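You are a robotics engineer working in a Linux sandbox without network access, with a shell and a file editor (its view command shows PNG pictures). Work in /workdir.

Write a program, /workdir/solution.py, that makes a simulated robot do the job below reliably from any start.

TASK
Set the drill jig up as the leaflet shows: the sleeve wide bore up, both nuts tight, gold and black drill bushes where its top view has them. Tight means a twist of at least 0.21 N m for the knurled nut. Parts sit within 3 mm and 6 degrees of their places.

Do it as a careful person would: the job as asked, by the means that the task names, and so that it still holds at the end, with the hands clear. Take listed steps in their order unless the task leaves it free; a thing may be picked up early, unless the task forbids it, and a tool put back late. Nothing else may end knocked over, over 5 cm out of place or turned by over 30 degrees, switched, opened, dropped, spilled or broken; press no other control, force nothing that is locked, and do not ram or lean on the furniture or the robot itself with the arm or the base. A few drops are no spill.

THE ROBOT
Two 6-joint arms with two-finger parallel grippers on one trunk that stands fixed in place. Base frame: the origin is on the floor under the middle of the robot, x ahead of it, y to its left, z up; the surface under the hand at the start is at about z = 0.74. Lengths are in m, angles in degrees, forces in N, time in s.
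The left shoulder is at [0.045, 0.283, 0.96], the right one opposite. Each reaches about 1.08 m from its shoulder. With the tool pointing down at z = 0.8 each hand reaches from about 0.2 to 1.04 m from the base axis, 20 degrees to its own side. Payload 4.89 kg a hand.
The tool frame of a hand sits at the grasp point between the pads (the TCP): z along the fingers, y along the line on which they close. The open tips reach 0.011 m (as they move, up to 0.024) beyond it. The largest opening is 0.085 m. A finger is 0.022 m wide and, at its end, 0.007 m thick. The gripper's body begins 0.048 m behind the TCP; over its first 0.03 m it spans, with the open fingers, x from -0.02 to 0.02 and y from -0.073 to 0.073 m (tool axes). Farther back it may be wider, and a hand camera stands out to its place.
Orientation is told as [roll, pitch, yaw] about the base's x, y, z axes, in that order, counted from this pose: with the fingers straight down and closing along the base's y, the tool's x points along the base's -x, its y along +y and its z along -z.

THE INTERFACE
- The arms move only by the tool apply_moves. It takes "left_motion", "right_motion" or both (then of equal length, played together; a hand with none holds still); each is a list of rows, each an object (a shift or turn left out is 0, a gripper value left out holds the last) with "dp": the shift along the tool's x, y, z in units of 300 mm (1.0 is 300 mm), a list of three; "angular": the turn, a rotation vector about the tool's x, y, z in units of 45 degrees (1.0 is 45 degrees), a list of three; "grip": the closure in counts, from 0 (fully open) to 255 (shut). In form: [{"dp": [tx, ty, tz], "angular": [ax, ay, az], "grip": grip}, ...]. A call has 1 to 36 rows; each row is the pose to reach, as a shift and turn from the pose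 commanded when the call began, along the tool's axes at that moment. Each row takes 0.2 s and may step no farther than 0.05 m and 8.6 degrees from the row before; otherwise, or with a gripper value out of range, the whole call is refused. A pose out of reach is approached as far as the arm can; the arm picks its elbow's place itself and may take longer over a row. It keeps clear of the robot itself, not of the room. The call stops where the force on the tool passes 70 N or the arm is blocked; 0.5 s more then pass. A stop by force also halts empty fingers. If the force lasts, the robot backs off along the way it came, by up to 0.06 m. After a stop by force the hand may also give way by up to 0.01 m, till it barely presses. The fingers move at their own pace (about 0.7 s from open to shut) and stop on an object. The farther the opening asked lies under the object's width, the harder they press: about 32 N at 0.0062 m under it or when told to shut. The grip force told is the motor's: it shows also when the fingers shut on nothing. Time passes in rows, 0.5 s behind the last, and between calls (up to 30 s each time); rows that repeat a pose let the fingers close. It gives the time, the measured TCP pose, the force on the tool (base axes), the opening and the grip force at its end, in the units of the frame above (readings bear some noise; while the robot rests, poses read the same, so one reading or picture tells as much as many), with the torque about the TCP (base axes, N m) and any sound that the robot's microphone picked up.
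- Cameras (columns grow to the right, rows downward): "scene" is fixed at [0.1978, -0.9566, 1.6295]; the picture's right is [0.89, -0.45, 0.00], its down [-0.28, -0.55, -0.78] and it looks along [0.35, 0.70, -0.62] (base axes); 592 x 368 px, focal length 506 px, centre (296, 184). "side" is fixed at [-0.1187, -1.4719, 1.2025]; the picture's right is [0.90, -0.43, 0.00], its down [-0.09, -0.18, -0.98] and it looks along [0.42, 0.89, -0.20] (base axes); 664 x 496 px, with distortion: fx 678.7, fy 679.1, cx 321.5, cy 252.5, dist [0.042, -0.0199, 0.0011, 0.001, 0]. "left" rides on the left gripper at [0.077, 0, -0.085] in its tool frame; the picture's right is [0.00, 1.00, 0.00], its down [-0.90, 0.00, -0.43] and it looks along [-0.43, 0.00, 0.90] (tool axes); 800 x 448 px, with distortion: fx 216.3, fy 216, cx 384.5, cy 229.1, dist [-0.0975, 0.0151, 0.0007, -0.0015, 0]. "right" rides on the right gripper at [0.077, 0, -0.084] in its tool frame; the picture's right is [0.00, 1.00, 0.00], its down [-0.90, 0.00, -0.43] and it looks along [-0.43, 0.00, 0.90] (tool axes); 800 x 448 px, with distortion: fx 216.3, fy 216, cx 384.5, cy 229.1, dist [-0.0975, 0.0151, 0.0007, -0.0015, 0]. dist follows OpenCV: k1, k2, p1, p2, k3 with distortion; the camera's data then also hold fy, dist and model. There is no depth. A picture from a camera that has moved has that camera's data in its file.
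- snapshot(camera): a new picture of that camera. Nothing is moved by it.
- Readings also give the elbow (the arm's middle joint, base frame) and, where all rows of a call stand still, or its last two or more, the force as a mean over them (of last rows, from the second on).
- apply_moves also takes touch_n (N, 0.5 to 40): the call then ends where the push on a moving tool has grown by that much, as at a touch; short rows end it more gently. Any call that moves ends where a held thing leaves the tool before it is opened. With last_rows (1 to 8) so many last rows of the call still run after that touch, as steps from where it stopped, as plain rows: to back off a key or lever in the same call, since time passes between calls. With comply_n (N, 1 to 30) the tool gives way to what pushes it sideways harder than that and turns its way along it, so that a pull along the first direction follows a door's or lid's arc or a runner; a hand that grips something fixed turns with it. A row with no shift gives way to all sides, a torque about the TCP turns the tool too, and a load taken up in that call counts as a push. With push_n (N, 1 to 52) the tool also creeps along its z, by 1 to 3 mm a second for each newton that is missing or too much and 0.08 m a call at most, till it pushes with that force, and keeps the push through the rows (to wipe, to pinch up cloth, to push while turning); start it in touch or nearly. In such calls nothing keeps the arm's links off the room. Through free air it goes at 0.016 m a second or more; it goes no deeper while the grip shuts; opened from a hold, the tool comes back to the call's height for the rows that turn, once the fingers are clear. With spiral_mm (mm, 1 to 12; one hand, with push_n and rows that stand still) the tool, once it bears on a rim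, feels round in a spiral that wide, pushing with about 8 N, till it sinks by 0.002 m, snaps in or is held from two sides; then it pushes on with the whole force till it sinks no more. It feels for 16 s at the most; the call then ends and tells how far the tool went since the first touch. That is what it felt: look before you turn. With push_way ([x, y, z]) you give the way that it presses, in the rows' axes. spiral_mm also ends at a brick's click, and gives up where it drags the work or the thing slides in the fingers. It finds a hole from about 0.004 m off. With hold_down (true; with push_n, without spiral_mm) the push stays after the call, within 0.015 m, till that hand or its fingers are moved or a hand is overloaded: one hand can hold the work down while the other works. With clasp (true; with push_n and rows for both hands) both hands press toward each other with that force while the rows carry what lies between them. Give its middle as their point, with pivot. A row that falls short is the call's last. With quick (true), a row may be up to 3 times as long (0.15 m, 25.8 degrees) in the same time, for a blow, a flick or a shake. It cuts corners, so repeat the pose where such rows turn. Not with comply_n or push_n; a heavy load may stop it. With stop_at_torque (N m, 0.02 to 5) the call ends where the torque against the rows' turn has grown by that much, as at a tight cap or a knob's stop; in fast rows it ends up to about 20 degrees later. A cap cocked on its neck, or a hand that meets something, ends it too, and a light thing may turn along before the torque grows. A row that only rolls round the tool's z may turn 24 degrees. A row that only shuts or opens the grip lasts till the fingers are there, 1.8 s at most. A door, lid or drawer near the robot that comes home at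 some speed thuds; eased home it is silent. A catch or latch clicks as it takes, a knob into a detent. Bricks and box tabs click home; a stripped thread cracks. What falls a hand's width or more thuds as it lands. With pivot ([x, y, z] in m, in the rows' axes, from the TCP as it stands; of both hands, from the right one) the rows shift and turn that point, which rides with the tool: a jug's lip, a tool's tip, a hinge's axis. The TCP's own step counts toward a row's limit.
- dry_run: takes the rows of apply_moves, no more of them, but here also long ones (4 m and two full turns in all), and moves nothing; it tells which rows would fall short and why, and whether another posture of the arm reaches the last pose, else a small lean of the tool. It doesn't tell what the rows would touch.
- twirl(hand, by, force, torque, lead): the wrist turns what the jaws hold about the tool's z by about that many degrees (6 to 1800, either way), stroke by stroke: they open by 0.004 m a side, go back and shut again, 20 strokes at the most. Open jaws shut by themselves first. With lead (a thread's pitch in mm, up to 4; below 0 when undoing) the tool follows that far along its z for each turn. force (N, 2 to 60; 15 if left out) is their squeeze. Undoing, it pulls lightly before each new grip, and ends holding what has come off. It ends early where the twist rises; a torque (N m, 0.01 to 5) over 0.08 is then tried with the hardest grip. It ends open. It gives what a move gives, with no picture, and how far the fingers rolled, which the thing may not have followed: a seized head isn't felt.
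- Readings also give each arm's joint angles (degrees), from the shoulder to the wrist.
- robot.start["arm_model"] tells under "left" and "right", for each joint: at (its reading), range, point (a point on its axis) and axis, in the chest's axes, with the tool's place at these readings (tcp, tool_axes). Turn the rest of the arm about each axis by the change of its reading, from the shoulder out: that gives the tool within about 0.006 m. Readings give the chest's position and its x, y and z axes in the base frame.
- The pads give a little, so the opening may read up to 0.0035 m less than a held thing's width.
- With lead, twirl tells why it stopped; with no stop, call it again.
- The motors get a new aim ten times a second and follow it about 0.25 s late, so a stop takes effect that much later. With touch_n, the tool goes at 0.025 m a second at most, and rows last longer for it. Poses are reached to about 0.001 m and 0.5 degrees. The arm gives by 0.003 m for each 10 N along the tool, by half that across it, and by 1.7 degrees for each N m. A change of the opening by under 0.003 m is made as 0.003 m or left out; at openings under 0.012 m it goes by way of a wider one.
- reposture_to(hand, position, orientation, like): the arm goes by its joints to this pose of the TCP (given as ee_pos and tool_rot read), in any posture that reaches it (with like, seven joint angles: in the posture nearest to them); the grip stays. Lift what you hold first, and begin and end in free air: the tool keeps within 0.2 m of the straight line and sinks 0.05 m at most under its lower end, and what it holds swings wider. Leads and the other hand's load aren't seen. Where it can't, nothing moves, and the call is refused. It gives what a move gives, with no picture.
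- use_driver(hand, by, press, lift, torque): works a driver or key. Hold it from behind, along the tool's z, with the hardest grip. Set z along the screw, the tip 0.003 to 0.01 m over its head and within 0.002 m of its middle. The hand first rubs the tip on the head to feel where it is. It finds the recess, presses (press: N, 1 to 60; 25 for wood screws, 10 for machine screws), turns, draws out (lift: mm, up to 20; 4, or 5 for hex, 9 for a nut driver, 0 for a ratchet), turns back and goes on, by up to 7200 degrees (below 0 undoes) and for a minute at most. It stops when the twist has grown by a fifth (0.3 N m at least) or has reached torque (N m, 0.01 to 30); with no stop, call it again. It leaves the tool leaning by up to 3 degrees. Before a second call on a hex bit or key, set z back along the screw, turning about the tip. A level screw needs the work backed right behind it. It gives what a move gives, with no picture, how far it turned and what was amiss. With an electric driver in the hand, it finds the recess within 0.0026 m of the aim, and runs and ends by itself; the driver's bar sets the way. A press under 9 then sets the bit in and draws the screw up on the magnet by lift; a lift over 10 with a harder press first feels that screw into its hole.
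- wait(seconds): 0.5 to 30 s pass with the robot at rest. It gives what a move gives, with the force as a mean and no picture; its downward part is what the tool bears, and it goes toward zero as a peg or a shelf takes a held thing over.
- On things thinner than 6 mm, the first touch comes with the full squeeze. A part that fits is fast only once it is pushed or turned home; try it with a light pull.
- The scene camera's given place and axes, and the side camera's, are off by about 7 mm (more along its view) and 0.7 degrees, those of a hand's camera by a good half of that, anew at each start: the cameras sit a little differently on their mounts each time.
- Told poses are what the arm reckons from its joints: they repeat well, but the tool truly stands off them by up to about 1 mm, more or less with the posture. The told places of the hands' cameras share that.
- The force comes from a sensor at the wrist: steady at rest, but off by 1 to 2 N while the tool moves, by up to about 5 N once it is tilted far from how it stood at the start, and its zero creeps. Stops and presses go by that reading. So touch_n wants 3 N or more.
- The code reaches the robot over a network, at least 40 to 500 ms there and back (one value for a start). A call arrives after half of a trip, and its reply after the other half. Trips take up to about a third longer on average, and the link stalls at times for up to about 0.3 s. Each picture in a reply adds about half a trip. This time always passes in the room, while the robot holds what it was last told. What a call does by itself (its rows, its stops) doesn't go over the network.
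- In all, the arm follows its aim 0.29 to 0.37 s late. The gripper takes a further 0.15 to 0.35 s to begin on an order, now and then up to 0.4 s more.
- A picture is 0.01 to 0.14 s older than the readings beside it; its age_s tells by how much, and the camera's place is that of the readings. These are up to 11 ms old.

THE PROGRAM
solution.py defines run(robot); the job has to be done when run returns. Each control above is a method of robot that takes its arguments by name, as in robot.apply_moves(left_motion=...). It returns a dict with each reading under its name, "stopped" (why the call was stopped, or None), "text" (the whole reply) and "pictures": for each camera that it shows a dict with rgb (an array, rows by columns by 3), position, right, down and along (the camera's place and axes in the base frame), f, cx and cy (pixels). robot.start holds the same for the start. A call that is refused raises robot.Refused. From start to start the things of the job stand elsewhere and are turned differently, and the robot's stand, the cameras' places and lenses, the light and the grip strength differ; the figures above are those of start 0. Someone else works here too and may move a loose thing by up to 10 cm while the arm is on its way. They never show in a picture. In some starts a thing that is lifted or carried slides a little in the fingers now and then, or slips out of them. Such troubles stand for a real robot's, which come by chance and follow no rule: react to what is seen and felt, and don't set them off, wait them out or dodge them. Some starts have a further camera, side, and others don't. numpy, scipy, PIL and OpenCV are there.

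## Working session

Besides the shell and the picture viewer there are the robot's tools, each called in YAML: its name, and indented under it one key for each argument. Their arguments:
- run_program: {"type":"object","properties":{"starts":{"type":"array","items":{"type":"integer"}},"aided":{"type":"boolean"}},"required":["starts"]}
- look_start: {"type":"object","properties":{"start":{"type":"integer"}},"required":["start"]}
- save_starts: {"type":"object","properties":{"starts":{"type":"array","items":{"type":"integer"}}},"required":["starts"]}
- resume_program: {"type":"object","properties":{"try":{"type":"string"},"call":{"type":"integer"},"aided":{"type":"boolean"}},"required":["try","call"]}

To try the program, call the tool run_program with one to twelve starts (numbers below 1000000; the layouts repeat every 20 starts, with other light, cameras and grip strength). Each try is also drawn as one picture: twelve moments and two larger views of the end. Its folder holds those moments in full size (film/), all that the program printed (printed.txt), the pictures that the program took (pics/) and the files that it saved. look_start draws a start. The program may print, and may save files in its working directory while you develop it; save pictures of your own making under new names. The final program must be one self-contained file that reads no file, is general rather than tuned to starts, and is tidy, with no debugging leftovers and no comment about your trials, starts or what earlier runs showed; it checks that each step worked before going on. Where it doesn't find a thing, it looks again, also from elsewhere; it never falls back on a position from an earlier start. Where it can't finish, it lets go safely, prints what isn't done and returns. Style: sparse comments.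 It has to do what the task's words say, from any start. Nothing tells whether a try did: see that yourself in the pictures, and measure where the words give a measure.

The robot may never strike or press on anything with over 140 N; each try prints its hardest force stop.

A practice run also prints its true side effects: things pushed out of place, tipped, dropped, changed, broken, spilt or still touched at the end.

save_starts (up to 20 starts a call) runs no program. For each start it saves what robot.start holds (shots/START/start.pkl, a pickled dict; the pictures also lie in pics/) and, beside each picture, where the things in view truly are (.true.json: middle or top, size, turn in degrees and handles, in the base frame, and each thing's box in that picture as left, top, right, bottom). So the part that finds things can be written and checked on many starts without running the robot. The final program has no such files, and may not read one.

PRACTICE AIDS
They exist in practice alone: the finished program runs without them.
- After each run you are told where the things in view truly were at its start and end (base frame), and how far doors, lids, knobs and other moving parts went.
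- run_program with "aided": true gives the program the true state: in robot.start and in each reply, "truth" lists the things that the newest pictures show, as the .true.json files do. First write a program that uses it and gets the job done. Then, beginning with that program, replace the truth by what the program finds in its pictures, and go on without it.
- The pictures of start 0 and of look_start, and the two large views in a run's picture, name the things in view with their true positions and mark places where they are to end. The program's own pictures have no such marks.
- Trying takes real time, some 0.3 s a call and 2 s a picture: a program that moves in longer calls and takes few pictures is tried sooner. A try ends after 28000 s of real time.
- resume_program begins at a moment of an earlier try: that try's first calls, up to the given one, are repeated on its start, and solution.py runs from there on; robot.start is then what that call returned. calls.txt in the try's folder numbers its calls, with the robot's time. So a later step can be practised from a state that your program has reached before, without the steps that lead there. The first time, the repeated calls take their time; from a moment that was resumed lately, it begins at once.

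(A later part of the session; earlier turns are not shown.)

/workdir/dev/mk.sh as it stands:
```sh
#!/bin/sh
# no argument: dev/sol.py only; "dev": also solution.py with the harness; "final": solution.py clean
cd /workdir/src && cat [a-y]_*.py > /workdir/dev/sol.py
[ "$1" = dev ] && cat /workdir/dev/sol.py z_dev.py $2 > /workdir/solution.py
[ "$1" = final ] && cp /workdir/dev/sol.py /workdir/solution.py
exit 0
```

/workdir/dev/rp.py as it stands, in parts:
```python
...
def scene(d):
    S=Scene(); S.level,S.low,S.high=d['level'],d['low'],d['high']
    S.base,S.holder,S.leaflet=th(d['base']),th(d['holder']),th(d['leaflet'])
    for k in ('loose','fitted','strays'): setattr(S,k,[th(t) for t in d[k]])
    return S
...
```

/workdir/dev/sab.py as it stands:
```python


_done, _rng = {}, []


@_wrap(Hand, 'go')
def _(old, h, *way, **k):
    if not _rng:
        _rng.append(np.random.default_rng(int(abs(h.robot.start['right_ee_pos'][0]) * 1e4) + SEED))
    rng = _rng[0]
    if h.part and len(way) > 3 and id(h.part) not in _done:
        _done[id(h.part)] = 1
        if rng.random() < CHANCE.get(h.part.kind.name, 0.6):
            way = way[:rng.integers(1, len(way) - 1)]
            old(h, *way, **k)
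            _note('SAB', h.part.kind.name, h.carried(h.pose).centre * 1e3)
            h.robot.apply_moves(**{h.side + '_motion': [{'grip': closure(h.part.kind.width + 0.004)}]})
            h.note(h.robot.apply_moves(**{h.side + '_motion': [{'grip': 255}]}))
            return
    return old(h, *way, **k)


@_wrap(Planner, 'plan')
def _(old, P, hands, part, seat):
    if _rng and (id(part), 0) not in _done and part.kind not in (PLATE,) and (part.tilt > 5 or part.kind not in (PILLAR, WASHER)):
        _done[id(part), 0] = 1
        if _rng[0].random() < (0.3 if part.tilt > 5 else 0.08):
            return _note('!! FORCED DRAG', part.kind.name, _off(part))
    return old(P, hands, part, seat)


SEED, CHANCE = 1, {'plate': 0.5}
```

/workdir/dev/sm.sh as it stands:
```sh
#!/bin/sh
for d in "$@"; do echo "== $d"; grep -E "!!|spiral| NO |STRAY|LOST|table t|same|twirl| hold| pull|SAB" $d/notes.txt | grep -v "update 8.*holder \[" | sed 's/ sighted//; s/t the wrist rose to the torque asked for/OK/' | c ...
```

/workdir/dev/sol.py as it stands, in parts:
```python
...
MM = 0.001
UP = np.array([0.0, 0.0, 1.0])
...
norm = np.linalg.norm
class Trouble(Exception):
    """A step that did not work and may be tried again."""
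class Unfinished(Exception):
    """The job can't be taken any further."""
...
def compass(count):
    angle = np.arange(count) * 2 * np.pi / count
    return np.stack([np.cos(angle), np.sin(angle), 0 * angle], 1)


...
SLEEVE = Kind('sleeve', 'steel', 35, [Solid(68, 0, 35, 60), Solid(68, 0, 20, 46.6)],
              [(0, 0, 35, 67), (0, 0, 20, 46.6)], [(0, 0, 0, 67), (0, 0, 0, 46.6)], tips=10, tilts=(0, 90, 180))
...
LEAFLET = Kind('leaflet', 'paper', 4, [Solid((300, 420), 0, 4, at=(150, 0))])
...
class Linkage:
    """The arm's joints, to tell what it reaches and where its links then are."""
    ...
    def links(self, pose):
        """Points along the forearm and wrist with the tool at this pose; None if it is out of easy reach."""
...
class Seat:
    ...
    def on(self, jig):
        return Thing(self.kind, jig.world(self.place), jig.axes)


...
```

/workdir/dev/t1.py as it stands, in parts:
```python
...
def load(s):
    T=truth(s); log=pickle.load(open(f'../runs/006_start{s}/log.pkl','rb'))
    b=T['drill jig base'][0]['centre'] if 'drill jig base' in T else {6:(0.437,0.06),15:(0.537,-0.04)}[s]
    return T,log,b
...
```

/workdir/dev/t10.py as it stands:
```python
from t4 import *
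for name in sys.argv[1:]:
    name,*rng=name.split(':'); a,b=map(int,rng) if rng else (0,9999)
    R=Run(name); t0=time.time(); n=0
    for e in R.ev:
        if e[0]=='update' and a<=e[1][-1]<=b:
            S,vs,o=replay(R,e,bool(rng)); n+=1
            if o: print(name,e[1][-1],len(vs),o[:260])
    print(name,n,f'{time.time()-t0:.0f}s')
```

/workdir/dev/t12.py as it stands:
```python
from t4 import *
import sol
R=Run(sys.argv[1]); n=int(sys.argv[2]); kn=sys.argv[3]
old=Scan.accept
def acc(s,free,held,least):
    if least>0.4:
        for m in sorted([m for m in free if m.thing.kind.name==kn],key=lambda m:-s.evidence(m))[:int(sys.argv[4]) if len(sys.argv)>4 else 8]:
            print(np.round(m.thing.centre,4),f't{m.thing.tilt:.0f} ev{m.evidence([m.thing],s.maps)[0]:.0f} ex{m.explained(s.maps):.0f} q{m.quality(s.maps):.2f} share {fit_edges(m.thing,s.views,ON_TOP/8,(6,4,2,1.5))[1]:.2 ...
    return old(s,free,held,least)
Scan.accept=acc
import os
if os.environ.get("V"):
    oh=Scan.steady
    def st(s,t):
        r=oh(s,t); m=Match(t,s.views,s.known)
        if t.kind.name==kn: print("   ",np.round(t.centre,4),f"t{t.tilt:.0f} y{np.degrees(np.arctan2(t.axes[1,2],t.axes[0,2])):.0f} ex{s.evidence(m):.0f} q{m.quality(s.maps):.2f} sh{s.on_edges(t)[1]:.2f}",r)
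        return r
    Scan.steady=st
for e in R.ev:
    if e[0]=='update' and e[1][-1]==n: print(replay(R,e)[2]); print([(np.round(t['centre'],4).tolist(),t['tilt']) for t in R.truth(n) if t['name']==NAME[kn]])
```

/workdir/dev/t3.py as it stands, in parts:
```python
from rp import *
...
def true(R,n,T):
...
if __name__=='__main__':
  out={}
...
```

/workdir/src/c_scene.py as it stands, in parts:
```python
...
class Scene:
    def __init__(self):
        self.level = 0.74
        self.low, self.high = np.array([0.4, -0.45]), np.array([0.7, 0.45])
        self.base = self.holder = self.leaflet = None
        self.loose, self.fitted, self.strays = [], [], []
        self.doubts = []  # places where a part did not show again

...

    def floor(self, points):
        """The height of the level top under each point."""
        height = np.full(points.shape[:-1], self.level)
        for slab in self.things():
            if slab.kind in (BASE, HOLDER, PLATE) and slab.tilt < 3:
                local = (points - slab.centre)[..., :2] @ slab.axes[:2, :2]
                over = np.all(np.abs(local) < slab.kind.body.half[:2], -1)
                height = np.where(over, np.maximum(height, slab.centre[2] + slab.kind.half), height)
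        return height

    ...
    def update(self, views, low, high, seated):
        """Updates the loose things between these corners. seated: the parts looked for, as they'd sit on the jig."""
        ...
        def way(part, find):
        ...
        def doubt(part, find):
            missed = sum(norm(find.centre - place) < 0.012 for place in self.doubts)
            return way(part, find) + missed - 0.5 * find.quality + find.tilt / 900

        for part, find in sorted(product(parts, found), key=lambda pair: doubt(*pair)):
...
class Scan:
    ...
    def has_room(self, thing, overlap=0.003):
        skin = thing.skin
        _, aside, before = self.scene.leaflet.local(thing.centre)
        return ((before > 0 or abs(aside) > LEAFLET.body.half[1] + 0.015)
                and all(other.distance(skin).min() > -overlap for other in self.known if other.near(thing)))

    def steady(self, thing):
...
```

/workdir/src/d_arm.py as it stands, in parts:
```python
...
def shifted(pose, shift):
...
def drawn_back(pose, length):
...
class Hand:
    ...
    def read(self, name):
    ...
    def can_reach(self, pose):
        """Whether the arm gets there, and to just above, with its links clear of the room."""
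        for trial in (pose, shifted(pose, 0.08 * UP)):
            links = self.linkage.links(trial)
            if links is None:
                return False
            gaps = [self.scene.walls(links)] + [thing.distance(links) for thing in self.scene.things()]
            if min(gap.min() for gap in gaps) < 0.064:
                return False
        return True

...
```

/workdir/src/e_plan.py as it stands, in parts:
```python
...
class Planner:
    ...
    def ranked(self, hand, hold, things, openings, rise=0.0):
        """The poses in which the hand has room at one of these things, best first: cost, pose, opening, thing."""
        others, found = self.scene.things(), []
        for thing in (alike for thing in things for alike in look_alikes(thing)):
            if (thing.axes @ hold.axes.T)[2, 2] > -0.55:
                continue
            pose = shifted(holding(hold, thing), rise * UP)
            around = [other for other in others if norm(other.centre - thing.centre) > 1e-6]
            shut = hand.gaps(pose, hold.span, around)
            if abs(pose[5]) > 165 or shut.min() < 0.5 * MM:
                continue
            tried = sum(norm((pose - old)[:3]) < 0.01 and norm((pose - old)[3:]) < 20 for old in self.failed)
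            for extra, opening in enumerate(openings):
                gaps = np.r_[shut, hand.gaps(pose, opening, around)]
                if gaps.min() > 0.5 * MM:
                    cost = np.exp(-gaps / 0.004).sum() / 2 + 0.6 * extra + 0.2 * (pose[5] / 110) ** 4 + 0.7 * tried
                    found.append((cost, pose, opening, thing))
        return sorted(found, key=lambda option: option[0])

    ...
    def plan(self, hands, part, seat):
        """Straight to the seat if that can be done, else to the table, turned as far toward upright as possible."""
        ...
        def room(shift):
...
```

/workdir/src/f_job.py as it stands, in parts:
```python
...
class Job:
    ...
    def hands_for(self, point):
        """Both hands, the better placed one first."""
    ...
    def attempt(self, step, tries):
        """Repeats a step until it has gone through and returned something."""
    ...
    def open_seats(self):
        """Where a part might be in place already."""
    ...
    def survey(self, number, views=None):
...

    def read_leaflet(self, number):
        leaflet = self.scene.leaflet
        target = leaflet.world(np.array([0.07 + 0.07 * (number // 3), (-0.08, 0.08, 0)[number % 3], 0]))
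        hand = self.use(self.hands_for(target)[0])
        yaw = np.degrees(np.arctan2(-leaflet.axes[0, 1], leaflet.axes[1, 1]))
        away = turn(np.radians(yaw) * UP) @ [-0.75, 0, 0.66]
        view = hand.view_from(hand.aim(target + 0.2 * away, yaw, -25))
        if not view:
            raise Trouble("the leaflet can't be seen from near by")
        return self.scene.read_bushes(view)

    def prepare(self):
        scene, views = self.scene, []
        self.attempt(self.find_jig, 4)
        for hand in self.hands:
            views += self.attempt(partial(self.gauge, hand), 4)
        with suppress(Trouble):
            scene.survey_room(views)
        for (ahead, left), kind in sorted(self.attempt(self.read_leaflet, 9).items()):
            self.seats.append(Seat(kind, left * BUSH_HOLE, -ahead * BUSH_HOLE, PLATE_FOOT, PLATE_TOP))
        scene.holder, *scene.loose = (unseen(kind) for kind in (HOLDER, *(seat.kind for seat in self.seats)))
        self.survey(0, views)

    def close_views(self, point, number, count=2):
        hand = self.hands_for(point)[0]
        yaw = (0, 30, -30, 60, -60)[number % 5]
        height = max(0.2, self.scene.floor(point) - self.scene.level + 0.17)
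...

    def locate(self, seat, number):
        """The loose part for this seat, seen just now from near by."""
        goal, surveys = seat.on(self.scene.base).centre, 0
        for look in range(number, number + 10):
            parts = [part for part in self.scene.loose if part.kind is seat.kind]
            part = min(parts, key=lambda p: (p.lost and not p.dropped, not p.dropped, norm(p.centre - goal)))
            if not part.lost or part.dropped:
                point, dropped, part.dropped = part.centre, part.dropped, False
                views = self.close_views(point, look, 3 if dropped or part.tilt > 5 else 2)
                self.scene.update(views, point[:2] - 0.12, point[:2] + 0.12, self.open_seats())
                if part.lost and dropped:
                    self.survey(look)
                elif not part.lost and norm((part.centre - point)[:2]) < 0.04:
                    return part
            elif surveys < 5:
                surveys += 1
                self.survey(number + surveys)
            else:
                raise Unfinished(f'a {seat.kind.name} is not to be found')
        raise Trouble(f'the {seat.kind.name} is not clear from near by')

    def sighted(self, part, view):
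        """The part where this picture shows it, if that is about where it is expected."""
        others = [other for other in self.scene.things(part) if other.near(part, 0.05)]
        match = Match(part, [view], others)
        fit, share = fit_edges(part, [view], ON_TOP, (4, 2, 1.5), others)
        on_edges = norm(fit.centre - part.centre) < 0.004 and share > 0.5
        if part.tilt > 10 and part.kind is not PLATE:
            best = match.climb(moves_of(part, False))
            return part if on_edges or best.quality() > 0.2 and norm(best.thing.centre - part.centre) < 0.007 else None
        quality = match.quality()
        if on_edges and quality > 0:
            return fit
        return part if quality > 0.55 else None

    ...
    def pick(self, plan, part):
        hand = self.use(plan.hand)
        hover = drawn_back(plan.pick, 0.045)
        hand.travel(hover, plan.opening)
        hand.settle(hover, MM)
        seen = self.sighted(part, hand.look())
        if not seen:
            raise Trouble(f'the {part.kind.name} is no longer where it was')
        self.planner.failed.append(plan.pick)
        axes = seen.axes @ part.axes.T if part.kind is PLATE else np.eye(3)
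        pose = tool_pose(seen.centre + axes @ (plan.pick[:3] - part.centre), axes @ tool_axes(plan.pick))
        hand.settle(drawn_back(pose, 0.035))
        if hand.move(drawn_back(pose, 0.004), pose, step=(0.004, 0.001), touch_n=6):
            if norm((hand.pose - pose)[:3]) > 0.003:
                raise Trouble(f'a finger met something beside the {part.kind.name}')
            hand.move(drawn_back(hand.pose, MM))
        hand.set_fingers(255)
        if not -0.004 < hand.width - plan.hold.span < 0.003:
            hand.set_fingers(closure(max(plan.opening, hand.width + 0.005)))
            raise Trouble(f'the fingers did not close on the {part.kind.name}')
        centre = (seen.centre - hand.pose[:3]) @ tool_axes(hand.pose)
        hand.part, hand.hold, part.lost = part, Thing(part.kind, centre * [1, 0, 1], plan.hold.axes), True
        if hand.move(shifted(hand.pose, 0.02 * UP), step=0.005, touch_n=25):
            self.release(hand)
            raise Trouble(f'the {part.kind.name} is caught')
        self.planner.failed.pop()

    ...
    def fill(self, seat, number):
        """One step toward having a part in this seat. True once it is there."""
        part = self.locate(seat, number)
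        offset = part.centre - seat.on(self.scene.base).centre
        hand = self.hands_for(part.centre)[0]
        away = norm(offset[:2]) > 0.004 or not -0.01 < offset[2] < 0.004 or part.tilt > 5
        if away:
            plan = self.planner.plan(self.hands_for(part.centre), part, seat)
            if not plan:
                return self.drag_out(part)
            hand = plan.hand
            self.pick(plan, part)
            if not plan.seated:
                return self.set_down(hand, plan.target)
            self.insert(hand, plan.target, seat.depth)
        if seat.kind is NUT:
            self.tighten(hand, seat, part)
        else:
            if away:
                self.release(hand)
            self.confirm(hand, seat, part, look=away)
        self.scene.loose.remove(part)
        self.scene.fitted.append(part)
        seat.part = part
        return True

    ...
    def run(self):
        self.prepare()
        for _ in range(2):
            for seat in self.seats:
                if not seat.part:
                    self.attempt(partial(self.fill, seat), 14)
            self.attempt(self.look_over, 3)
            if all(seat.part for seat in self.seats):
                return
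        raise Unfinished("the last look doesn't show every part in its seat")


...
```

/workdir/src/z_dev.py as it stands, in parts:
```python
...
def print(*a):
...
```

```bash
cd /workdir; grep -A3 -E "DRAG" runs/013_start1[236]/notes.txt | cut -c6-190; sed -n '/^#28[0-9] /,/^#33[0-9] /p' runs/013_start16/notes.txt | cut -c1-200
```

```text
013_start12/notes.txt:#57 120s !! FORCED DRAG sleeve err[-0.4, -0.4, 0.3] tilt0/0
013_start12/notes.txt-#67 144s update 3 1.8s sleeve [0.755, 0.031, 0.757] t0 q0.96
013_start12/notes.txt-#67 144s PLAN sleeve q0.96 err[-1.1, -0.4, 0.3] tilt0/0 left [0.0, 0.0, 9.4] [0.0, 0.0, 45.0] [0.0, 0.0, 60.0] seat
013_start12/notes.txt-#71 158s  sighted sleeve [1.1, 0.1, 0.0] err[0.0, -0.3, 0.3] tilt0/0

013_start16/notes.txt:#128 272s !! FORCED DRAG spacer err[0.2, 0.3, 0.3] tilt0/0
013_start16/notes.txt-#138 294s update 3 0.6s spacer [0.725, 0.209, 0.757] t0 q0.86
013_start16/notes.txt-#138 294s PLAN spacer q0.86 err[0.1, 0.7, 0.3] tilt0/0 left [0.0, 0.0, 21.7] [0.0, 0.0, 60.0] [0.0, 0.0, 90.0] seat
013_start16/notes.txt-#141 299s  sighted spacer [-0.3, -0.5, 0.0] err[-0.2, 0.2, 0.3] tilt0/0

013_start16/notes.txt:#300 596s !! FORCED DRAG washer err[-0.1, 0.2, 0.1] tilt14/13
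013_start16/notes.txt-#300 596s !! Trying again: there is no room to get at the washer.
013_start16/notes.txt-#309 613s update 3 3.0s 
013_start16/notes.txt-#309 613s PLAN washer q0.98 err[0.3, 0.6, 0.1] tilt14/13 left [1.9, 0.0, 22.4] [0.0, -5.9, 17.9] [0.0, -20.0, 15.0] table t0
#280 560s  sighted washer [0.2, 0.1, 0.0] err[-0.2, 0.2, -0.2] tilt0/0
#287 573s SAB washer [600.2, 65.8, 854.0]
#289 576s  insert
#289 576s !! Trying again: the washer slipped from the fingers.
#300 596s update 3 3.1s washer [0.604, 0.066, 0.817] t14 q0.99
#300 596s !! FORCED DRAG washer err[-0.1, 0.2, 0.1] tilt14/13
#300 596s !! Trying again: there is no room to get at the washer.
#309 613s update 3 3.0s 
#309 613s PLAN washer q0.98 err[0.3, 0.6, 0.1] tilt14/13 left [1.9, 0.0, 22.4] [0.0, -5.9, 17.9] [0.0, -20.0, 15.0] table t0
#311 618s  sighted washer same err[0.3, 0.6, 0.1] tilt14/13
#328 646s update 2 1.5s 
#328 646s PLAN washer q0.97 err[0.4, 0.8, -0.2] tilt0/0 left [0.0, 0.0, 23.0] [0.0, 0.0, -60.0] [0.0, 0.0, -75.0] seat
#330 652s  sighted washer [-0.2, 0.0, 0.0] err[0.2, 0.9, -0.2] tilt0/0
```

```bash
cd /workdir; python3 - <<'E'
import pickle,numpy as np
d=pickle.load(open('runs/013_start19/log.pkl','rb')); L=d['log']
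print(L[0][2]['arm_model']['left']['range'])
for i in (396,406,407,408,409,411,449,450,451,452,454,540,541,542):
    n,kw,r=L[i]
    if n!='snapshot': print(i,len(kw.get('left_motion',[])),r['t'],r['left_ee_pos'],r['left_tool_rot'],r['left_joint angles'],r['left_elbow'],r['stopped'])
print(L[396][2]['text'][:1200]); print(L[411][2]['text'][:500]);print(L[454][2]['text'][:500])
E
grep -l "out of reach" runs/*/notes.txt
```

```text
[[-170.0, 170.0], [-95.0, 112.0], [0.0, 0.0], [2.0, 164.0], [-66.0, 273.0], [-170.0, 170.0], [-175.0, 175.0]]
396 8 763.9 [0.4643, 0.3527, 0.8186] [0.1, -36.2, -29.3] [-29.1, 16.0, 0.0, 158.9, 196.1, 59.9, -52.6] [0.166, 0.4709, 1.3681] None
406 15 785.0 [0.465, 0.3481, 0.8118] [0.4, -35.2, -22.6] [-24.9, 20.4, 0.0, 159.1, 205.3, 65.2, -41.6] [0.1971, 0.476, 1.358] None
407 2 786.0 [0.465, 0.3481, 0.8118] [0.4, -35.1, -22.5] [-24.9, 20.4, 0.0, 159.1, 205.3, 65.2, -41.5] [0.1971, 0.476, 1.358] None
408 2 787.0 [0.465, 0.3481, 0.8118] [0.4, -35.1, -22.5] [-24.9, 20.4, 0.0, 159.1, 205.3, 65.2, -41.5] [0.1971, 0.476, 1.358] None
409 2 787.9 [0.465, 0.3481, 0.8118] [0.4, -35.1, -22.5] [-24.9, 20.4, 0.0, 159.1, 205.3, 65.2, -41.5] [0.1971, 0.476, 1.358] None
411 2 789.2 [0.4649, 0.348, 0.8109] [0.4, -35.2, -23.0] [-25.1, 20.6, 0.0, 159.1, 205.2, 64.9, -42.2] [0.199, 0.4771, 1.3578] None
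449 19 851.0 [0.462, 0.351, 0.8131] [0.1, 37.3, 145.2] [-31.4, 16.6, 0.0, 158.8, 192.4, 56.3, 118.9] [0.167, 0.4769, 1.3669] None
450 2 851.9 [0.462, 0.351, 0.813] [0.0, 37.3, 145.1] [-31.4, 16.6, 0.0, 158.8, 192.3, 56.3, 118.8] [0.167, 0.4769, 1.3669] None
451 2 852.9 [0.462, 0.351, 0.8131] [0.0, 37.3, 145.1] [-31.4, 16.6, 0.0, 158.8, 192.3, 56.3, 118.8] [0.167, 0.4769, 1.3669] None
452 2 853.8 [0.462, 0.351, 0.8131] [0.0, 37.3, 145.1] [-31.4, 16.6, 0.0, 158.8, 192.3, 56.3, 118.8] [0.167, 0.4769, 1.3669] None
454 2 855.2 [0.463, 0.3507, 0.8124] [0.0, 37.3, 145.6] [-31.1, 17.3, 0.0, 158.8, 193.6, 56.6, 119.8] [0.172, 0.479, 1.366] None
540 2 999.5 [0.4709, 0.3469, 0.7976] [0.2, -38.5, -28.2] [-28.3, 27.9, 0.0, 159.0, 210.8, 58.8, -49.7] [0.2389, 0.5081, 1.3362] None
541 2 1000.6 [0.4705, 0.3483, 0.7975] [0.2, -38.5, -28.2] [-28.7, 27.9, 0.0, 159.1, 210.7, 58.7, -50.1] [0.2379, 0.509, 1.3361] None
542 2 1001.8 [0.4709, 0.3472, 0.798] [-0.5, -38.6, -28.3] [-28.9, 27.2, 0.0, 158.9, 209.0, 58.1, -50.7] [0.2331, 0.507, 1.3381] None
t: 763.9
left_ee_pos: [0.4643, 0.3527, 0.8186]
left_tool_rot: [0.1, -36.2, -29.3]
left_force: [0.9, -0.7, -0.3]
left_torque: [0.11, 0.09, 0.0]
left_width: 0.0429
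left_grasp_force: 0.1
left_joint angles: [-29.1, 16.0, 0.0, 158.9, 196.1, 59.9, -52.6]
left_elbow: [0.166, 0.4709, 1.3681]
left hand out of reach, approached as far as the arm can: row 6 (row 6: the arm would meet the robot's body; short by 0.005 m and 4.0 degrees)
right_ee_pos: [0.3594, -0.3311, 1.3388]
right_tool_rot: [0.2, -0.2, 0.1]
right_force: [-1.2, 0.8, 1.7]
right_torque: [-0.11, -0.19, -0.01]
right_width: 0.0851
right_grasp_force: 0.1
right_joint angles: [-9.1, -19.7, 0.0, 75.4, 55.9, 89.8, -9.2]
right_elbow: [-0.08, -0.3901, 1.3601]
left joints allow a turn about the tool's z of: [120.0, -220.0]
chest position: [0.0003, 0.0, 0.96]
chest axes: [[1.0, 0.0, -0.0002], [0.0, 1.0, -0.0002], [0.0002, 0.0002, 1.0]]
t: 789.2
left_ee_pos: [0.4649, 0.348, 0.8109]
left_tool_rot: [0.4, -35.2, -23.0]
left_force: [0.9, -0.7, -1.4]
left_torque: [0.07, 0.0, -0.01]
left_width: 0.0432
left_grasp_force: 0.1
left_joint angles: [-25.1, 20.6, 0.0, 159.1, 205.2, 64.9, -42.2]
left_elbow: [0.199, 0.4771, 1.3578]
left hand out of reach, approached as far as the arm can: row 1 (row 1: the arm would meet the robot's body; short by 0.014 m and 7.0 degrees)
right_ee_pos: [0.3592, -0.3314, 1.3388]
right_tool_rot: [0.1, -0.2, 0.1]
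t: 855.2
left_ee_pos: [0.463, 0.3507, 0.8124]
left_tool_rot: [0.0, 37.3, 145.6]
left_force: [0.8, -1.3, -1.2]
left_torque: [0.12, 0.02, 0.02]
left_width: 0.0436
left_grasp_force: 0.0
left_joint angles: [-31.1, 17.3, 0.0, 158.8, 193.6, 56.6, 119.8]
left_elbow: [0.172, 0.479, 1.366]
left hand out of reach, approached as far as the arm can: row 1 (row 1: the arm would meet the robot's body; short by 0.014 m and 6.0 degrees)
right_ee_pos: [0.3593, -0.3314, 1.3388]
right_tool_rot: [0.1, -0.2, 0.1]
ri
runs/012_start11/notes.txt
runs/013_start19/notes.txt
```

```bash
cd /workdir/dev; cat > k1.py <<'E'
from t4 import *
R=Run('013_start19'); st=R.log[0][2]
L=Linkage(st['arm_model']['left'],st)
old=L.forward; last=[]
def f(j): last[:]=[np.degrees(j).round()]; return old(j)
L.forward=f
for pose in ([0.4643,0.3527,0.8186,0.1,-36.2,-29.3],[0.4709,0.3469,0.7976,0.2,-38.5,-28.2],[0.495,0.335,0.762,0,-40,-29],[0.495,0.335,0.842,0,-40,-29],[0.47,0.35,0.797,0,-40,-29]):
    r=L.links(np.array(pose)); print(pose,r is not None,last)
print(np.round(L.points,3),np.round(L.axes,2),L.tcp)
E
python3 k1.py; cd ..; python3 - <<'E'
import pickle,glob,numpy as np,re,collections
C=collections.Counter()
for f in sorted(glob.glob('runs/01*/log.pkl')+glob.glob('runs/008*/log.pkl')):
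    L=pickle.load(open(f,'rb'))['log']
    for i,(n,kw,r) in enumerate(L):
        m=re.search(r'(left|right) hand out of reach.*',r.get('text',''))
        if m and 'start19' not in f: print(f[5:16],i,r[m[1]+'_ee_pos'],r[m[1]+'_tool_rot'],r[m[1]+'_joint angles'],m[0][-75:])
E
```

```text
[0.4643, 0.3527, 0.8186, 0.1, -36.2, -29.3] False [array([-29.,  16.,   0., 159., 196.,  60., -53.])]
[0.4709, 0.3469, 0.7976, 0.2, -38.5, -28.2] False [array([-28.,  28.,   0., 159., 211.,  59., -50.])]
[0.495, 0.335, 0.762, 0, -40, -29] True [array([-25.,  41.,   0., 154., 221.,  59., -46.])]
[0.495, 0.335, 0.842, 0, -40, -29] True [array([-25.,  15.,   0., 155., 197.,  59., -46.])]
[0.47, 0.35, 0.797, 0, -40, -29] False [array([-30.,  29.,   0., 160., 212.,  56., -52.])]
[[0.06  0.42  0.96 ]
 [0.086 0.284 0.96 ]
 [0.086 0.284 0.96 ]
 [0.056 0.412 1.385]
 [0.415 0.48  1.244]
 [0.439 0.355 1.244]
 [0.537 0.373 1.144]] [[ 0.    0.   -1.  ]
 [-0.19  0.98  0.  ]
 [ 0.    0.    0.  ]
 [-0.19  0.98  0.  ]
 [ 0.19 -0.98  0.  ]
 [ 0.98  0.19  0.  ]
 [-0.    0.    1.  ]] [0.5373 0.3733 1.0018]
012_start11 95 [0.7621, 0.3597, 0.7933] [0.2, 49.8, 0.5] [-4.8, 84.8, 0.0, 1.1, 36.2, 93.5, -2.8] oint 3 at its end (1 is at the shoulder); short by 0.014 m and 0.0 degrees)
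012_start11 98 [0.7621, 0.3595, 0.7942] [0.2, 49.8, 0.4] [-4.8, 84.7, 0.0, 1.4, 36.3, 93.6, -2.9] oint 3 at its end (1 is at the shoulder); short by 0.007 m and 0.0 degrees)
```

```bash
cd /workdir; python3 - <<'E'
p='src/d_arm.py'; s=open(p).read()
s=s.replace('''        """Whether the arm gets there, and to just above, with its links clear of the room."""
        for trial in (pose, shifted(pose, 0.08 * UP)):
''','''        """Whether the arm gets there, and to just behind and above, with its links clear of the room."""
        behind = drawn_back(pose, 0.045)
        for trial in (pose, behind, shifted(behind, 0.04 * UP)):
''')
open(p,'w').write(s)
p='src/e_plan.py'; s=open(p).read()
s=s.replace('''            if abs(pose[5]) > 165 or shut.min() < 0.5 * MM:
                continue
            tried = sum(norm((pose - old)[:3]) < 0.01 and norm((pose - old)[3:]) < 20 for old in self.failed)
''','''            tried = sum(norm((pose - old)[:3]) < 0.01 and norm((pose - old)[3:]) < 20 for old in self.failed)
            if abs(pose[5]) > 165 or shut.min() < 0.5 * MM or tried > 1:
                continue
''')
open(p,'w').write(s)
p='src/f_job.py'; s=open(p).read()
s=s.replace('''        self.planner.failed.append(plan.pick)
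''','')
s=s.replace('''        hover = drawn_back(plan.pick, 0.045)
''','''        self.planner.failed.append(plan.pick)
        hover = drawn_back(plan.pick, 0.045)
''')
s=s.replace("self.attempt(partial(self.fill, seat), 14)","self.attempt(partial(self.fill, seat), 20)")
open(p,'w').write(s)
E
dev/mk.sh; W=170 dev/sm.sh runs/013_start12 runs/013_start13 runs/013_start16 | grep -vE "twirl|pull|SAB|slipped|took a"
```

```text
== runs/013_start12
#57 120s !! FORCED DRAG sleeve err[-0.4, -0.4, 0.3] tilt0/0
#238 456s  hold err[0.3, 0.2, 0.5] tilt0/0 [0.2, -0.1, -0.9]
#404 1065s PLAN black bush q0.86 err[-0.5, -0.1, -0.2] tilt180/180 right [-3.8, 0.0, 18.7] [0.0, 50.0, -75.0] [-0.0, -40.0, -60.0] table t90
#406 1076s  black bush same err[-0.5, -0.1, -0.2] tilt180/180
#425 1106s update 3 4.8s  STRAY black bush [0.611, 0.009, 0.773]
#425 1106s PLAN black bush q0.87 err[-1.2, -0.5, 0.3] tilt90/90 right [1.1, 0.0, 25.3] [-0.0, 40.0, -59.3] [-0.0, -50.0, -60.0] table t0
#427 1114s  black bush same err[-1.2, -0.5, 0.3] tilt90/90
#444 1146s update 2 0.4s  STRAY black bush [0.611, 0.009, 0.773]
#465 1179s update 3 0.7s black bush [0.806, -0.138, 0.753] t180 q0.91 STRAY black bush [0.611, 0.009, 0.773]
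#472 1188s update 3 0.5s  STRAY black bush [0.611, 0.009, 0.773]
#472 1188s PLAN black bush q0.91 err[-0.7, -0.4, -0.2] tilt180/180 right [-3.8, 0.0, 18.7] [-0.0, 50.0, -105.0] [-0.0, -40.0, -60.0] table t90
#474 1197s  black bush same err[-0.7, -0.4, -0.2] tilt180/180
#491 1227s update 3 3.0s  STRAY black bush [0.611, 0.009, 0.773]
#491 1227s PLAN black bush q0.86 err[-0.7, -0.5, 1.0] tilt90/90 right [1.1, 0.0, 25.3] [-0.0, 39.6, -59.8] [-0.0, -50.0, -60.0] table t0
#493 1234s  black bush same err[-0.7, -0.5, 1.0] tilt90/90
#508 1263s update 2 0.5s  STRAY black bush [0.611, 0.009, 0.773]
#510 1267s  black bush NO err[57.8, 54.2, -0.2] tilt0/0
#510 1267s !! Trying again: the black bush is no longer where it was.
#517 1278s update 2 0.6s black bush [0.431, -0.375, 0.753] t0 q0.95; gold bush LOST STRAY black bush [0.611, 0.009, 0.773]
#521 1284s update 2 0.4s  STRAY black bush [0.611, 0.009, 0.773]
#542 1322s update 2 1.7s gold bush [0.508, -0.215, 0.753] t0 q0.89 STRAY black bush [0.611, 0.009, 0.773]
#563 1354s PLAN gold bush q0.94 err[-0.2, -0.1, -0.7] tilt90/90 right [-1.1, 0.0, 25.3] [-0.0, -40.0, -54.4] [0.0, 50.0, -75.0] table t0
#566 1366s  gold bush same err[-0.2, -0.1, -0.7] tilt90/90
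#594 1421s  insert touch[0.1, 0.6, 13.9] spiral[0.2, -1.0, 0.2]
#626 1469s PLAN gold bush q0.95 err[-0.8, -0.1, -0.2] tilt180/180 right [-3.8, 0.0, 18.7] [-0.0, 50.0, -0.0] [-0.0, -40.0, 0.0] table t90
#630 1481s  gold bush same err[-0.8, -0.1, -0.2] tilt180/180
#649 1510s PLAN gold bush q0.95 err[-0.8, -0.4, -0.7] tilt90/90 right [0.9, 0.0, 25.4] [-0.0, 50.0, -0.0] [0.0, -40.0, 0.0] table t0
#652 1515s  gold bush same err[-0.8, -0.4, -0.7] tilt90/90
== runs/013_start13
#51 114s update 7 15.2s holder [0.696, -0.151, 0.75] t0 q0.00; sleeve [0.741, 0.323, 0.757] t0 q0.88; pillar [0.708, -0.088, 0.779] t0 q0.90; pillar [0.715, -0.127, 0.779
#59 150s  sleeve NO err[41.6, -39.9, 0.2] tilt0/0
#59 150s !! Trying again: the sleeve is no longer where it was.
#224 470s PLAN spacer q0.90 err[0.6, 1.0, -0.3] tilt90/90 left [0.0, 0.0, 24.2] [-0.0, 50.0, 90.8] [0.0, -40.0, 60.0] table t0
#227 481s  spacer same err[0.6, 1.0, -0.3] tilt90/90
#275 578s  hold err[-0.1, 0.6, -0.4] tilt0/0 [0.0, 0.0, 0.0]
#568 1453s PLAN gold bush q0.94 err[-1.8, 0.7, 0.5] tilt77/74 right [-1.1, 0.0, 25.3] [-0.0, -27.3, 79.8] [-0.0, 50.0, 60.0] table t0
#571 1463s  gold bush same err[-1.8, 0.7, 0.5] tilt77/74
#638 1594s PLAN black bush q0.84 err[0.1, 1.9, -0.8] tilt90/90 left [4.2, 0.0, 21.4] [-0.0, 0.0, -9.6] [-0.0, 0.0, 0.0] table t90
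#640 1598s  black bush same err[0.1, 1.9, -0.8] tilt90/90
#657 1630s PLAN black bush q0.87 err[-1.4, -0.2, 0.2] tilt90/90 left [0.9, 0.0, 25.4] [-0.0, 50.0, -0.8] [0.0, -40.0, 0.0] table t0
#659 1635s  black bush same err[-1.4, -0.2, 0.2] tilt90/90
#690 1703s  insert touch[0.7, -0.6, 14.2] spiral[-0.8, 0.9, 0.0]
== runs/013_start16
#128 272s !! FORCED DRAG spacer err[0.2, 0.3, 0.3] tilt0/0
#228 451s  hold err[0.1, 0.5, -0.4] tilt0/0 [0.0, 0.0, 0.0]
#233 477s  insert touch[0.4, -0.2, 9.1] spiral[-0.8, 0.5, -0.3]
#300 596s !! FORCED DRAG washer err[-0.1, 0.2, 0.1] tilt14/13
#300 596s !! Trying again: there is no room to get at the washer.
#309 613s PLAN washer q0.98 err[0.3, 0.6, 0.1] tilt14/13 left [1.9, 0.0, 22.4] [0.0, -5.9, 17.9] [0.0, -20.0, 15.0] table t0
#311 618s  washer same err[0.3, 0.6, 0.1] tilt14/13
#403 937s PLAN nut q0.85 err[-0.1, -0.8, -0.2] tilt90/90 right [0.8, 0.0, 21.6] [-0.0, 50.0, 40.7] [-0.0, -40.0, 30.0] table t0
#405 947s  nut same err[-0.1, -0.8, -0.2] tilt90/90
#421 976s update 2 0.6s  STRAY black bush [0.562, 0.06, 0.773]
#557 1368s PLAN gold bush q0.90 err[-0.8, -0.0, 2.0] tilt72/74 right [0.9, 0.0, 25.4] [-0.0, 31.6, -54.7] [0.0, -40.0, -30.0] table t0
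#560 1379s  gold bush same err[-0.8, -0.0, 2.0] tilt72/74
#575 1406s update 2 2.2s  STRAY black bush [0.56, 0.053, 0.778]
#597 1449s update 2 1.7s  STRAY black bush [0.56, 0.053, 0.778]
```

```bash
cd /workdir; python3 - <<'E'
p='src/c_scene.py'; s=open(p).read()
s=s.replace('''        return ((before > 0 or abs(aside) > LEAFLET.body.half[1] + 0.015)
''','''        return ((before > 0 or abs(aside) > LEAFLET.body.half[1] + 0.015)
                and self.scene.floor(thing.centre + 0.004 * compass(4)).max() < thing.centre[2]
''')
open(p,'w').write(s)
E
sed -i 's/^SEED, CHANCE = 1/SEED, CHANCE = 2/' dev/sab.py; dev/mk.sh dev ../dev/sab.py; cd dev; (timeout 500 python3 t10.py 013_start12 010_start8 > /tmp/r1.txt 2>&1 &) ; timeout 500 python3 t10.py 013_start16 013_start13 > /tmp/r2.txt 2>&1; sleep 15; cat /tmp/r1.txt /tmp/r2.txt
```

```text
013_start12 425 3  STRAY black bush [0.603 0.009 0.777]
013_start12 444 2  STRAY black bush [0.611 0.009 0.773]
013_start12 465 3  STRAY black bush [0.611 0.009 0.773]
013_start12 472 3  STRAY black bush [0.611 0.009 0.773]
013_start12 491 3  STRAY black bush [0.611 0.009 0.773]
013_start12 508 2  STRAY black bush [0.611 0.009 0.773]
013_start12 517 2  | gold bush LOST STRAY black bush [0.611 0.009 0.773]
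013_start12 521 2  | gold bush LOST STRAY black bush [0.611 0.009 0.773]
013_start12 542 2  STRAY black bush [0.611 0.009 0.773]
013_start12 35 50s
010_start8 331 2  STRAY spacer [ 0.613 -0.093  0.775]
010_start8 351 2  STRAY spacer [ 0.613 -0.093  0.775]
010_start8 372 2  STRAY spacer [ 0.613 -0.093  0.775]
010_start8 15 23s
013_start16 421 2  STRAY spacer [0.552 0.054 0.781]
013_start16 597 2  STRAY black bush [0.56  0.053 0.778]
013_start16 28 60s
013_start13 47 7  | pillar LOST | gold bush LOST
013_start13 57 2  | gold bush LOST
013_start13 66 2  | gold bush LOST
013_start13 70 2  | gold bush LOST
013_start13 91 3  | gold bush LOST
013_start13 97 2  | gold bush LOST
013_start13 117 3  | gold bush LOST
013_start13 139 2  | gold bush LOST
013_start13 157 3  | gold bush LOST
013_start13 180 2  | gold bush LOST
013_start13 199 2  | gold bush LOST
013_start13 218 3  | gold bush LOST
013_start13 224 3  | gold bush LOST
013_start13 243 2  | gold bush LOST
013_start13 264 2  | gold bush LOST
013_start13 288 2  | gold bush LOST
013_start13 308 3  | gold bush LOST
013_start13 326 2  | gold bush LOST
013_start13 344 3  | gold bush LOST
013_start13 34 61s
```

```bash
cd /workdir; python3 - <<'E'
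p='src/c_scene.py'; s=open(p).read()
s=s.replace('''            missed = sum(norm(find.centre - place) < 0.012 for place in self.doubts)
            return way(part, find) + missed - 0.5 * find.quality + find.tilt / 900
''','''            return way(part, find) + 0.2 * self.misses(find) - 0.5 * find.quality + find.tilt / 900
''')
s=s.replace('''    def floor(self, points):''','''    def misses(self, thing):
        return sum(norm(thing.centre - place) < 0.012 for place in self.doubts)

    def floor(self, points):''')
s=s.replace("# places where a part did not show again","# places where a part did not show again or could not be gripped")
open(p,'w').write(s)
p='src/f_job.py'; s=open(p).read()
s=s.replace('''        self.survey(0, views)
''','''        self.survey(0, views)
        for number in (1, 2):
            if any(thing.lost for thing in (scene.holder, *scene.loose)):
                self.survey(number)
''')
s=s.replace('''        self.attempt(self.find_jig, 4)''','''        self.attempt(self.find_jig, 4)''')
a=s.index("    def locate(self, seat, number):"); b=s.index("    def sighted(self, part, view):")
s=s[:a]+'''    def locate(self, seat, number):
        """The loose part for this seat, seen just now from near by."""
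        scene, surveys = self.scene, 0
        goal, parts = seat.on(scene.base).centre, [part for part in scene.loose if part.kind is seat.kind]
        for part in parts:
            if not part.lost and scene.misses(part) > 1:
                part.lost = True
                self.survey(number)
        for look in range(number, number + 10):
            part = min(parts, key=lambda p: (p.lost and not p.dropped, not p.dropped, norm(p.centre - goal)))
            if not part.lost or part.dropped:
                point, dropped, part.dropped = part.centre, part.dropped, False
                views = self.close_views(point, look, 3 if dropped or part.tilt > 5 else 2)
                scene.update(views, point[:2] - 0.12, point[:2] + 0.12, self.open_seats())
                if part.lost and dropped:
                    self.survey(look)
                elif not part.lost and norm((part.centre - point)[:2]) < 0.04:
                    return part
            elif surveys < 5:
                surveys += 1
                self.survey(number + surveys)
            else:
                raise Unfinished(f'a {seat.kind.name} is not to be found')
        raise Trouble(f'the {seat.kind.name} is not clear from near by')

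'''+s[b:]
s=s.replace('''        if away:
            plan = self.planner.plan(self.hands_for(part.centre), part, seat)
''','''        if away:
            self.scene.doubts.append(part.centre)
            plan = self.planner.plan(self.hands_for(part.centre), part, seat)
''')
s=s.replace('''            self.pick(plan, part)
''','''            self.pick(plan, part)
            self.scene.doubts.pop()
''')
open(p,'w').write(s)
E
grep -n "self.survey(" src/f_job.py
```

```text
132:        self.survey(0, views)
135:                self.survey(number)
156:                self.survey(number)
164:                    self.survey(look)
169:                self.survey(number + surveys)
```

```bash
cd /workdir; python3 - <<'E'
p='src/f_job.py'; s=open(p).read()
s=s.replace('''        for number in (1, 2):
            if any(thing.lost for thing in (scene.holder, *scene.loose)):
                self.survey(number)
''','''        self.attempt(self.search, 3)
''')
s=s.replace('''    def read_leaflet(self, number):''','''    def search(self, number):
        """Sweeps the table up to twice more, from elsewhere, while something hasn't been seen."""
        if number > 1 or not any(thing.lost for thing in (self.scene.holder, *self.scene.loose)):
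            return True
        return self.survey(number + 1)

    def read_leaflet(self, number):''')
open(p,'w').write(s)
E
dev/mk.sh dev ../dev/sab.py; cd dev; python3 t12.py 012_start12 96 nut 12 | cut -c1-700; python3 - <<'E'
from t4 import *
R=Run('012_start12')
for e in R.ev:
    if e[0]=='update' and e[1][-1]==96:
        print([(t[0],t[1].round(3),t[3]) for t in e[5]['loose'] if t[0]=='nut'],[(t[0],t[1].round(3),t[3]) for t in e[6]['loose'] if t[0]=='nut'],e[5]['low'],e[5]['high'])
E
```

```text
[ 0.5473 -0.2621  0.7494] t0 ev984 ex1003 q0.93 share 0.94 0.94
[ 0.5473 -0.2621  0.7494] t0 ev984 ex1003 q0.93 share 0.94 0.94
[ 0.5488 -0.2608  0.7525] t51 ev419 ex941 q0.76 share 0.18 0.33
[ 0.5456 -0.2614  0.7549] t90 ev463 ex830 q0.92 share 0.25 0.35
[ 0.5474 -0.2645  0.7494] t180 ev630 ex778 q0.64 share 0.22 0.34
[ 0.6859 -0.4143  0.7725] t51 ev153 ex287 q0.40 share 0.31 0.34
[ 0.6871 -0.4173  0.7694] t180 ev137 ex228 q0.20 share 0.32 0.36
[ 0.6844 -0.4125  0.7749] t90 ev185 ex201 q0.49 share 0.40 0.61
[ 0.6793 -0.3783  0.7725] t51 ev-77 ex168 q-0.22 share 0.30 0.31
[ 0.5738 -0.4635  0.7494] t0 ev-1 ex-1 q-0.00 share 0.96 0.97
[ 0.5731 -0.464   0.7494] t180 ev-2 ex-2 q-0.02 share 0.40 0.37
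[ 0.5701 -0.4623  0.7525] t51 ev-4 ex-4 q-0.02 share 0.21 0.30
 | sleeve 0.5mm t31/31 q0.75 | pillar 1.1mm t0/0 q0.92 | pillar 0.5mm t0/0 q0.63 | spacer 0.6mm t0/0 q0.88 | spacer 0.5mm t0/0 q0.87 | plate 0.3mm t0/0 q0.00 | washer 0.9mm t0/0 q0.63 | washer 1.6mm t0/0 q0.82 | nut 1.8mm t0/0 q0.93 | nut LOST | black bush 1.3mm t0/0 q0.83 | gold bush 0.4mm t0/0 q0.86 | gold bush 1.5mm t0/0 q0.93 | black bush 1.0mm t0/0 q0.83
[([0.575, -0.463, 0.75], 0), ([0.549, -0.262, 0.75], 0)]
[('nut', array([ 0.548, -0.262,  0.749]), False), ('nut', array([ 0.573, -0.463,  0.749]), False)] [('nut', array([ 0.548, -0.262,  0.749]), False), ('nut', array([ 0.574, -0.463,  0.749]), False)] [ 0.4005613  -0.64025497] [0.9965613  0.55974503]
```

```bash
cd /workdir; python3 - <<'E'
p='src/c_scene.py'; s=open(p).read()
s=s.replace('''        return ((before > 0 or abs(aside) > LEAFLET.body.half[1] + 0.015)
''','''        return ((before > 0 or abs(aside) > LEAFLET.body.half[1] + 0.015)
                and not any(thing.kind is other.kind is SLEEVE for other in self.known)
''')
open(p,'w').write(s)
E
dev/mk.sh dev ../dev/sab.py; cd dev; (timeout 500 python3 t10.py 012_start12 012_start18:0:60 012_start11:0:100 > /tmp/r1.txt 2>&1 &) ; timeout 500 python3 t10.py 013_start13:0:100 013_start12:0:100 013_start19:0:100 013_start16:0:60 > /tmp/r2.txt 2>&1; sleep 25; cat /tmp/r1.txt /tmp/r2.txt | sed -E 's/ \| [a-z ]+ [012]\.[0-9]mm t0\/0 q[0-9.]+//g' | cut -c1-200
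```

```text
013_start13 47 7  | pillar LOST | black bush 0.8mm
013_start13 57 2  | gold bush LOST
013_start13 66 2  | gold bush LOST
013_start13 70 2  | gold bush LOST
013_start13 91 3  | gold bush LOST
013_start13 97 2  | gold bush LOST
013_start13 6 25s
013_start12 49 8  | blac
013_start12 57 2 
013_start12 67 3 
013_start12 88 3 
013_start12 4 15s
013_start19 48 8  | blac
013_start19 54 2 
013_start19 75 3 
013_start19 3 17s
013_start16 48 8  | blac
013_start16 56 2 
013_start16 2 18s
```

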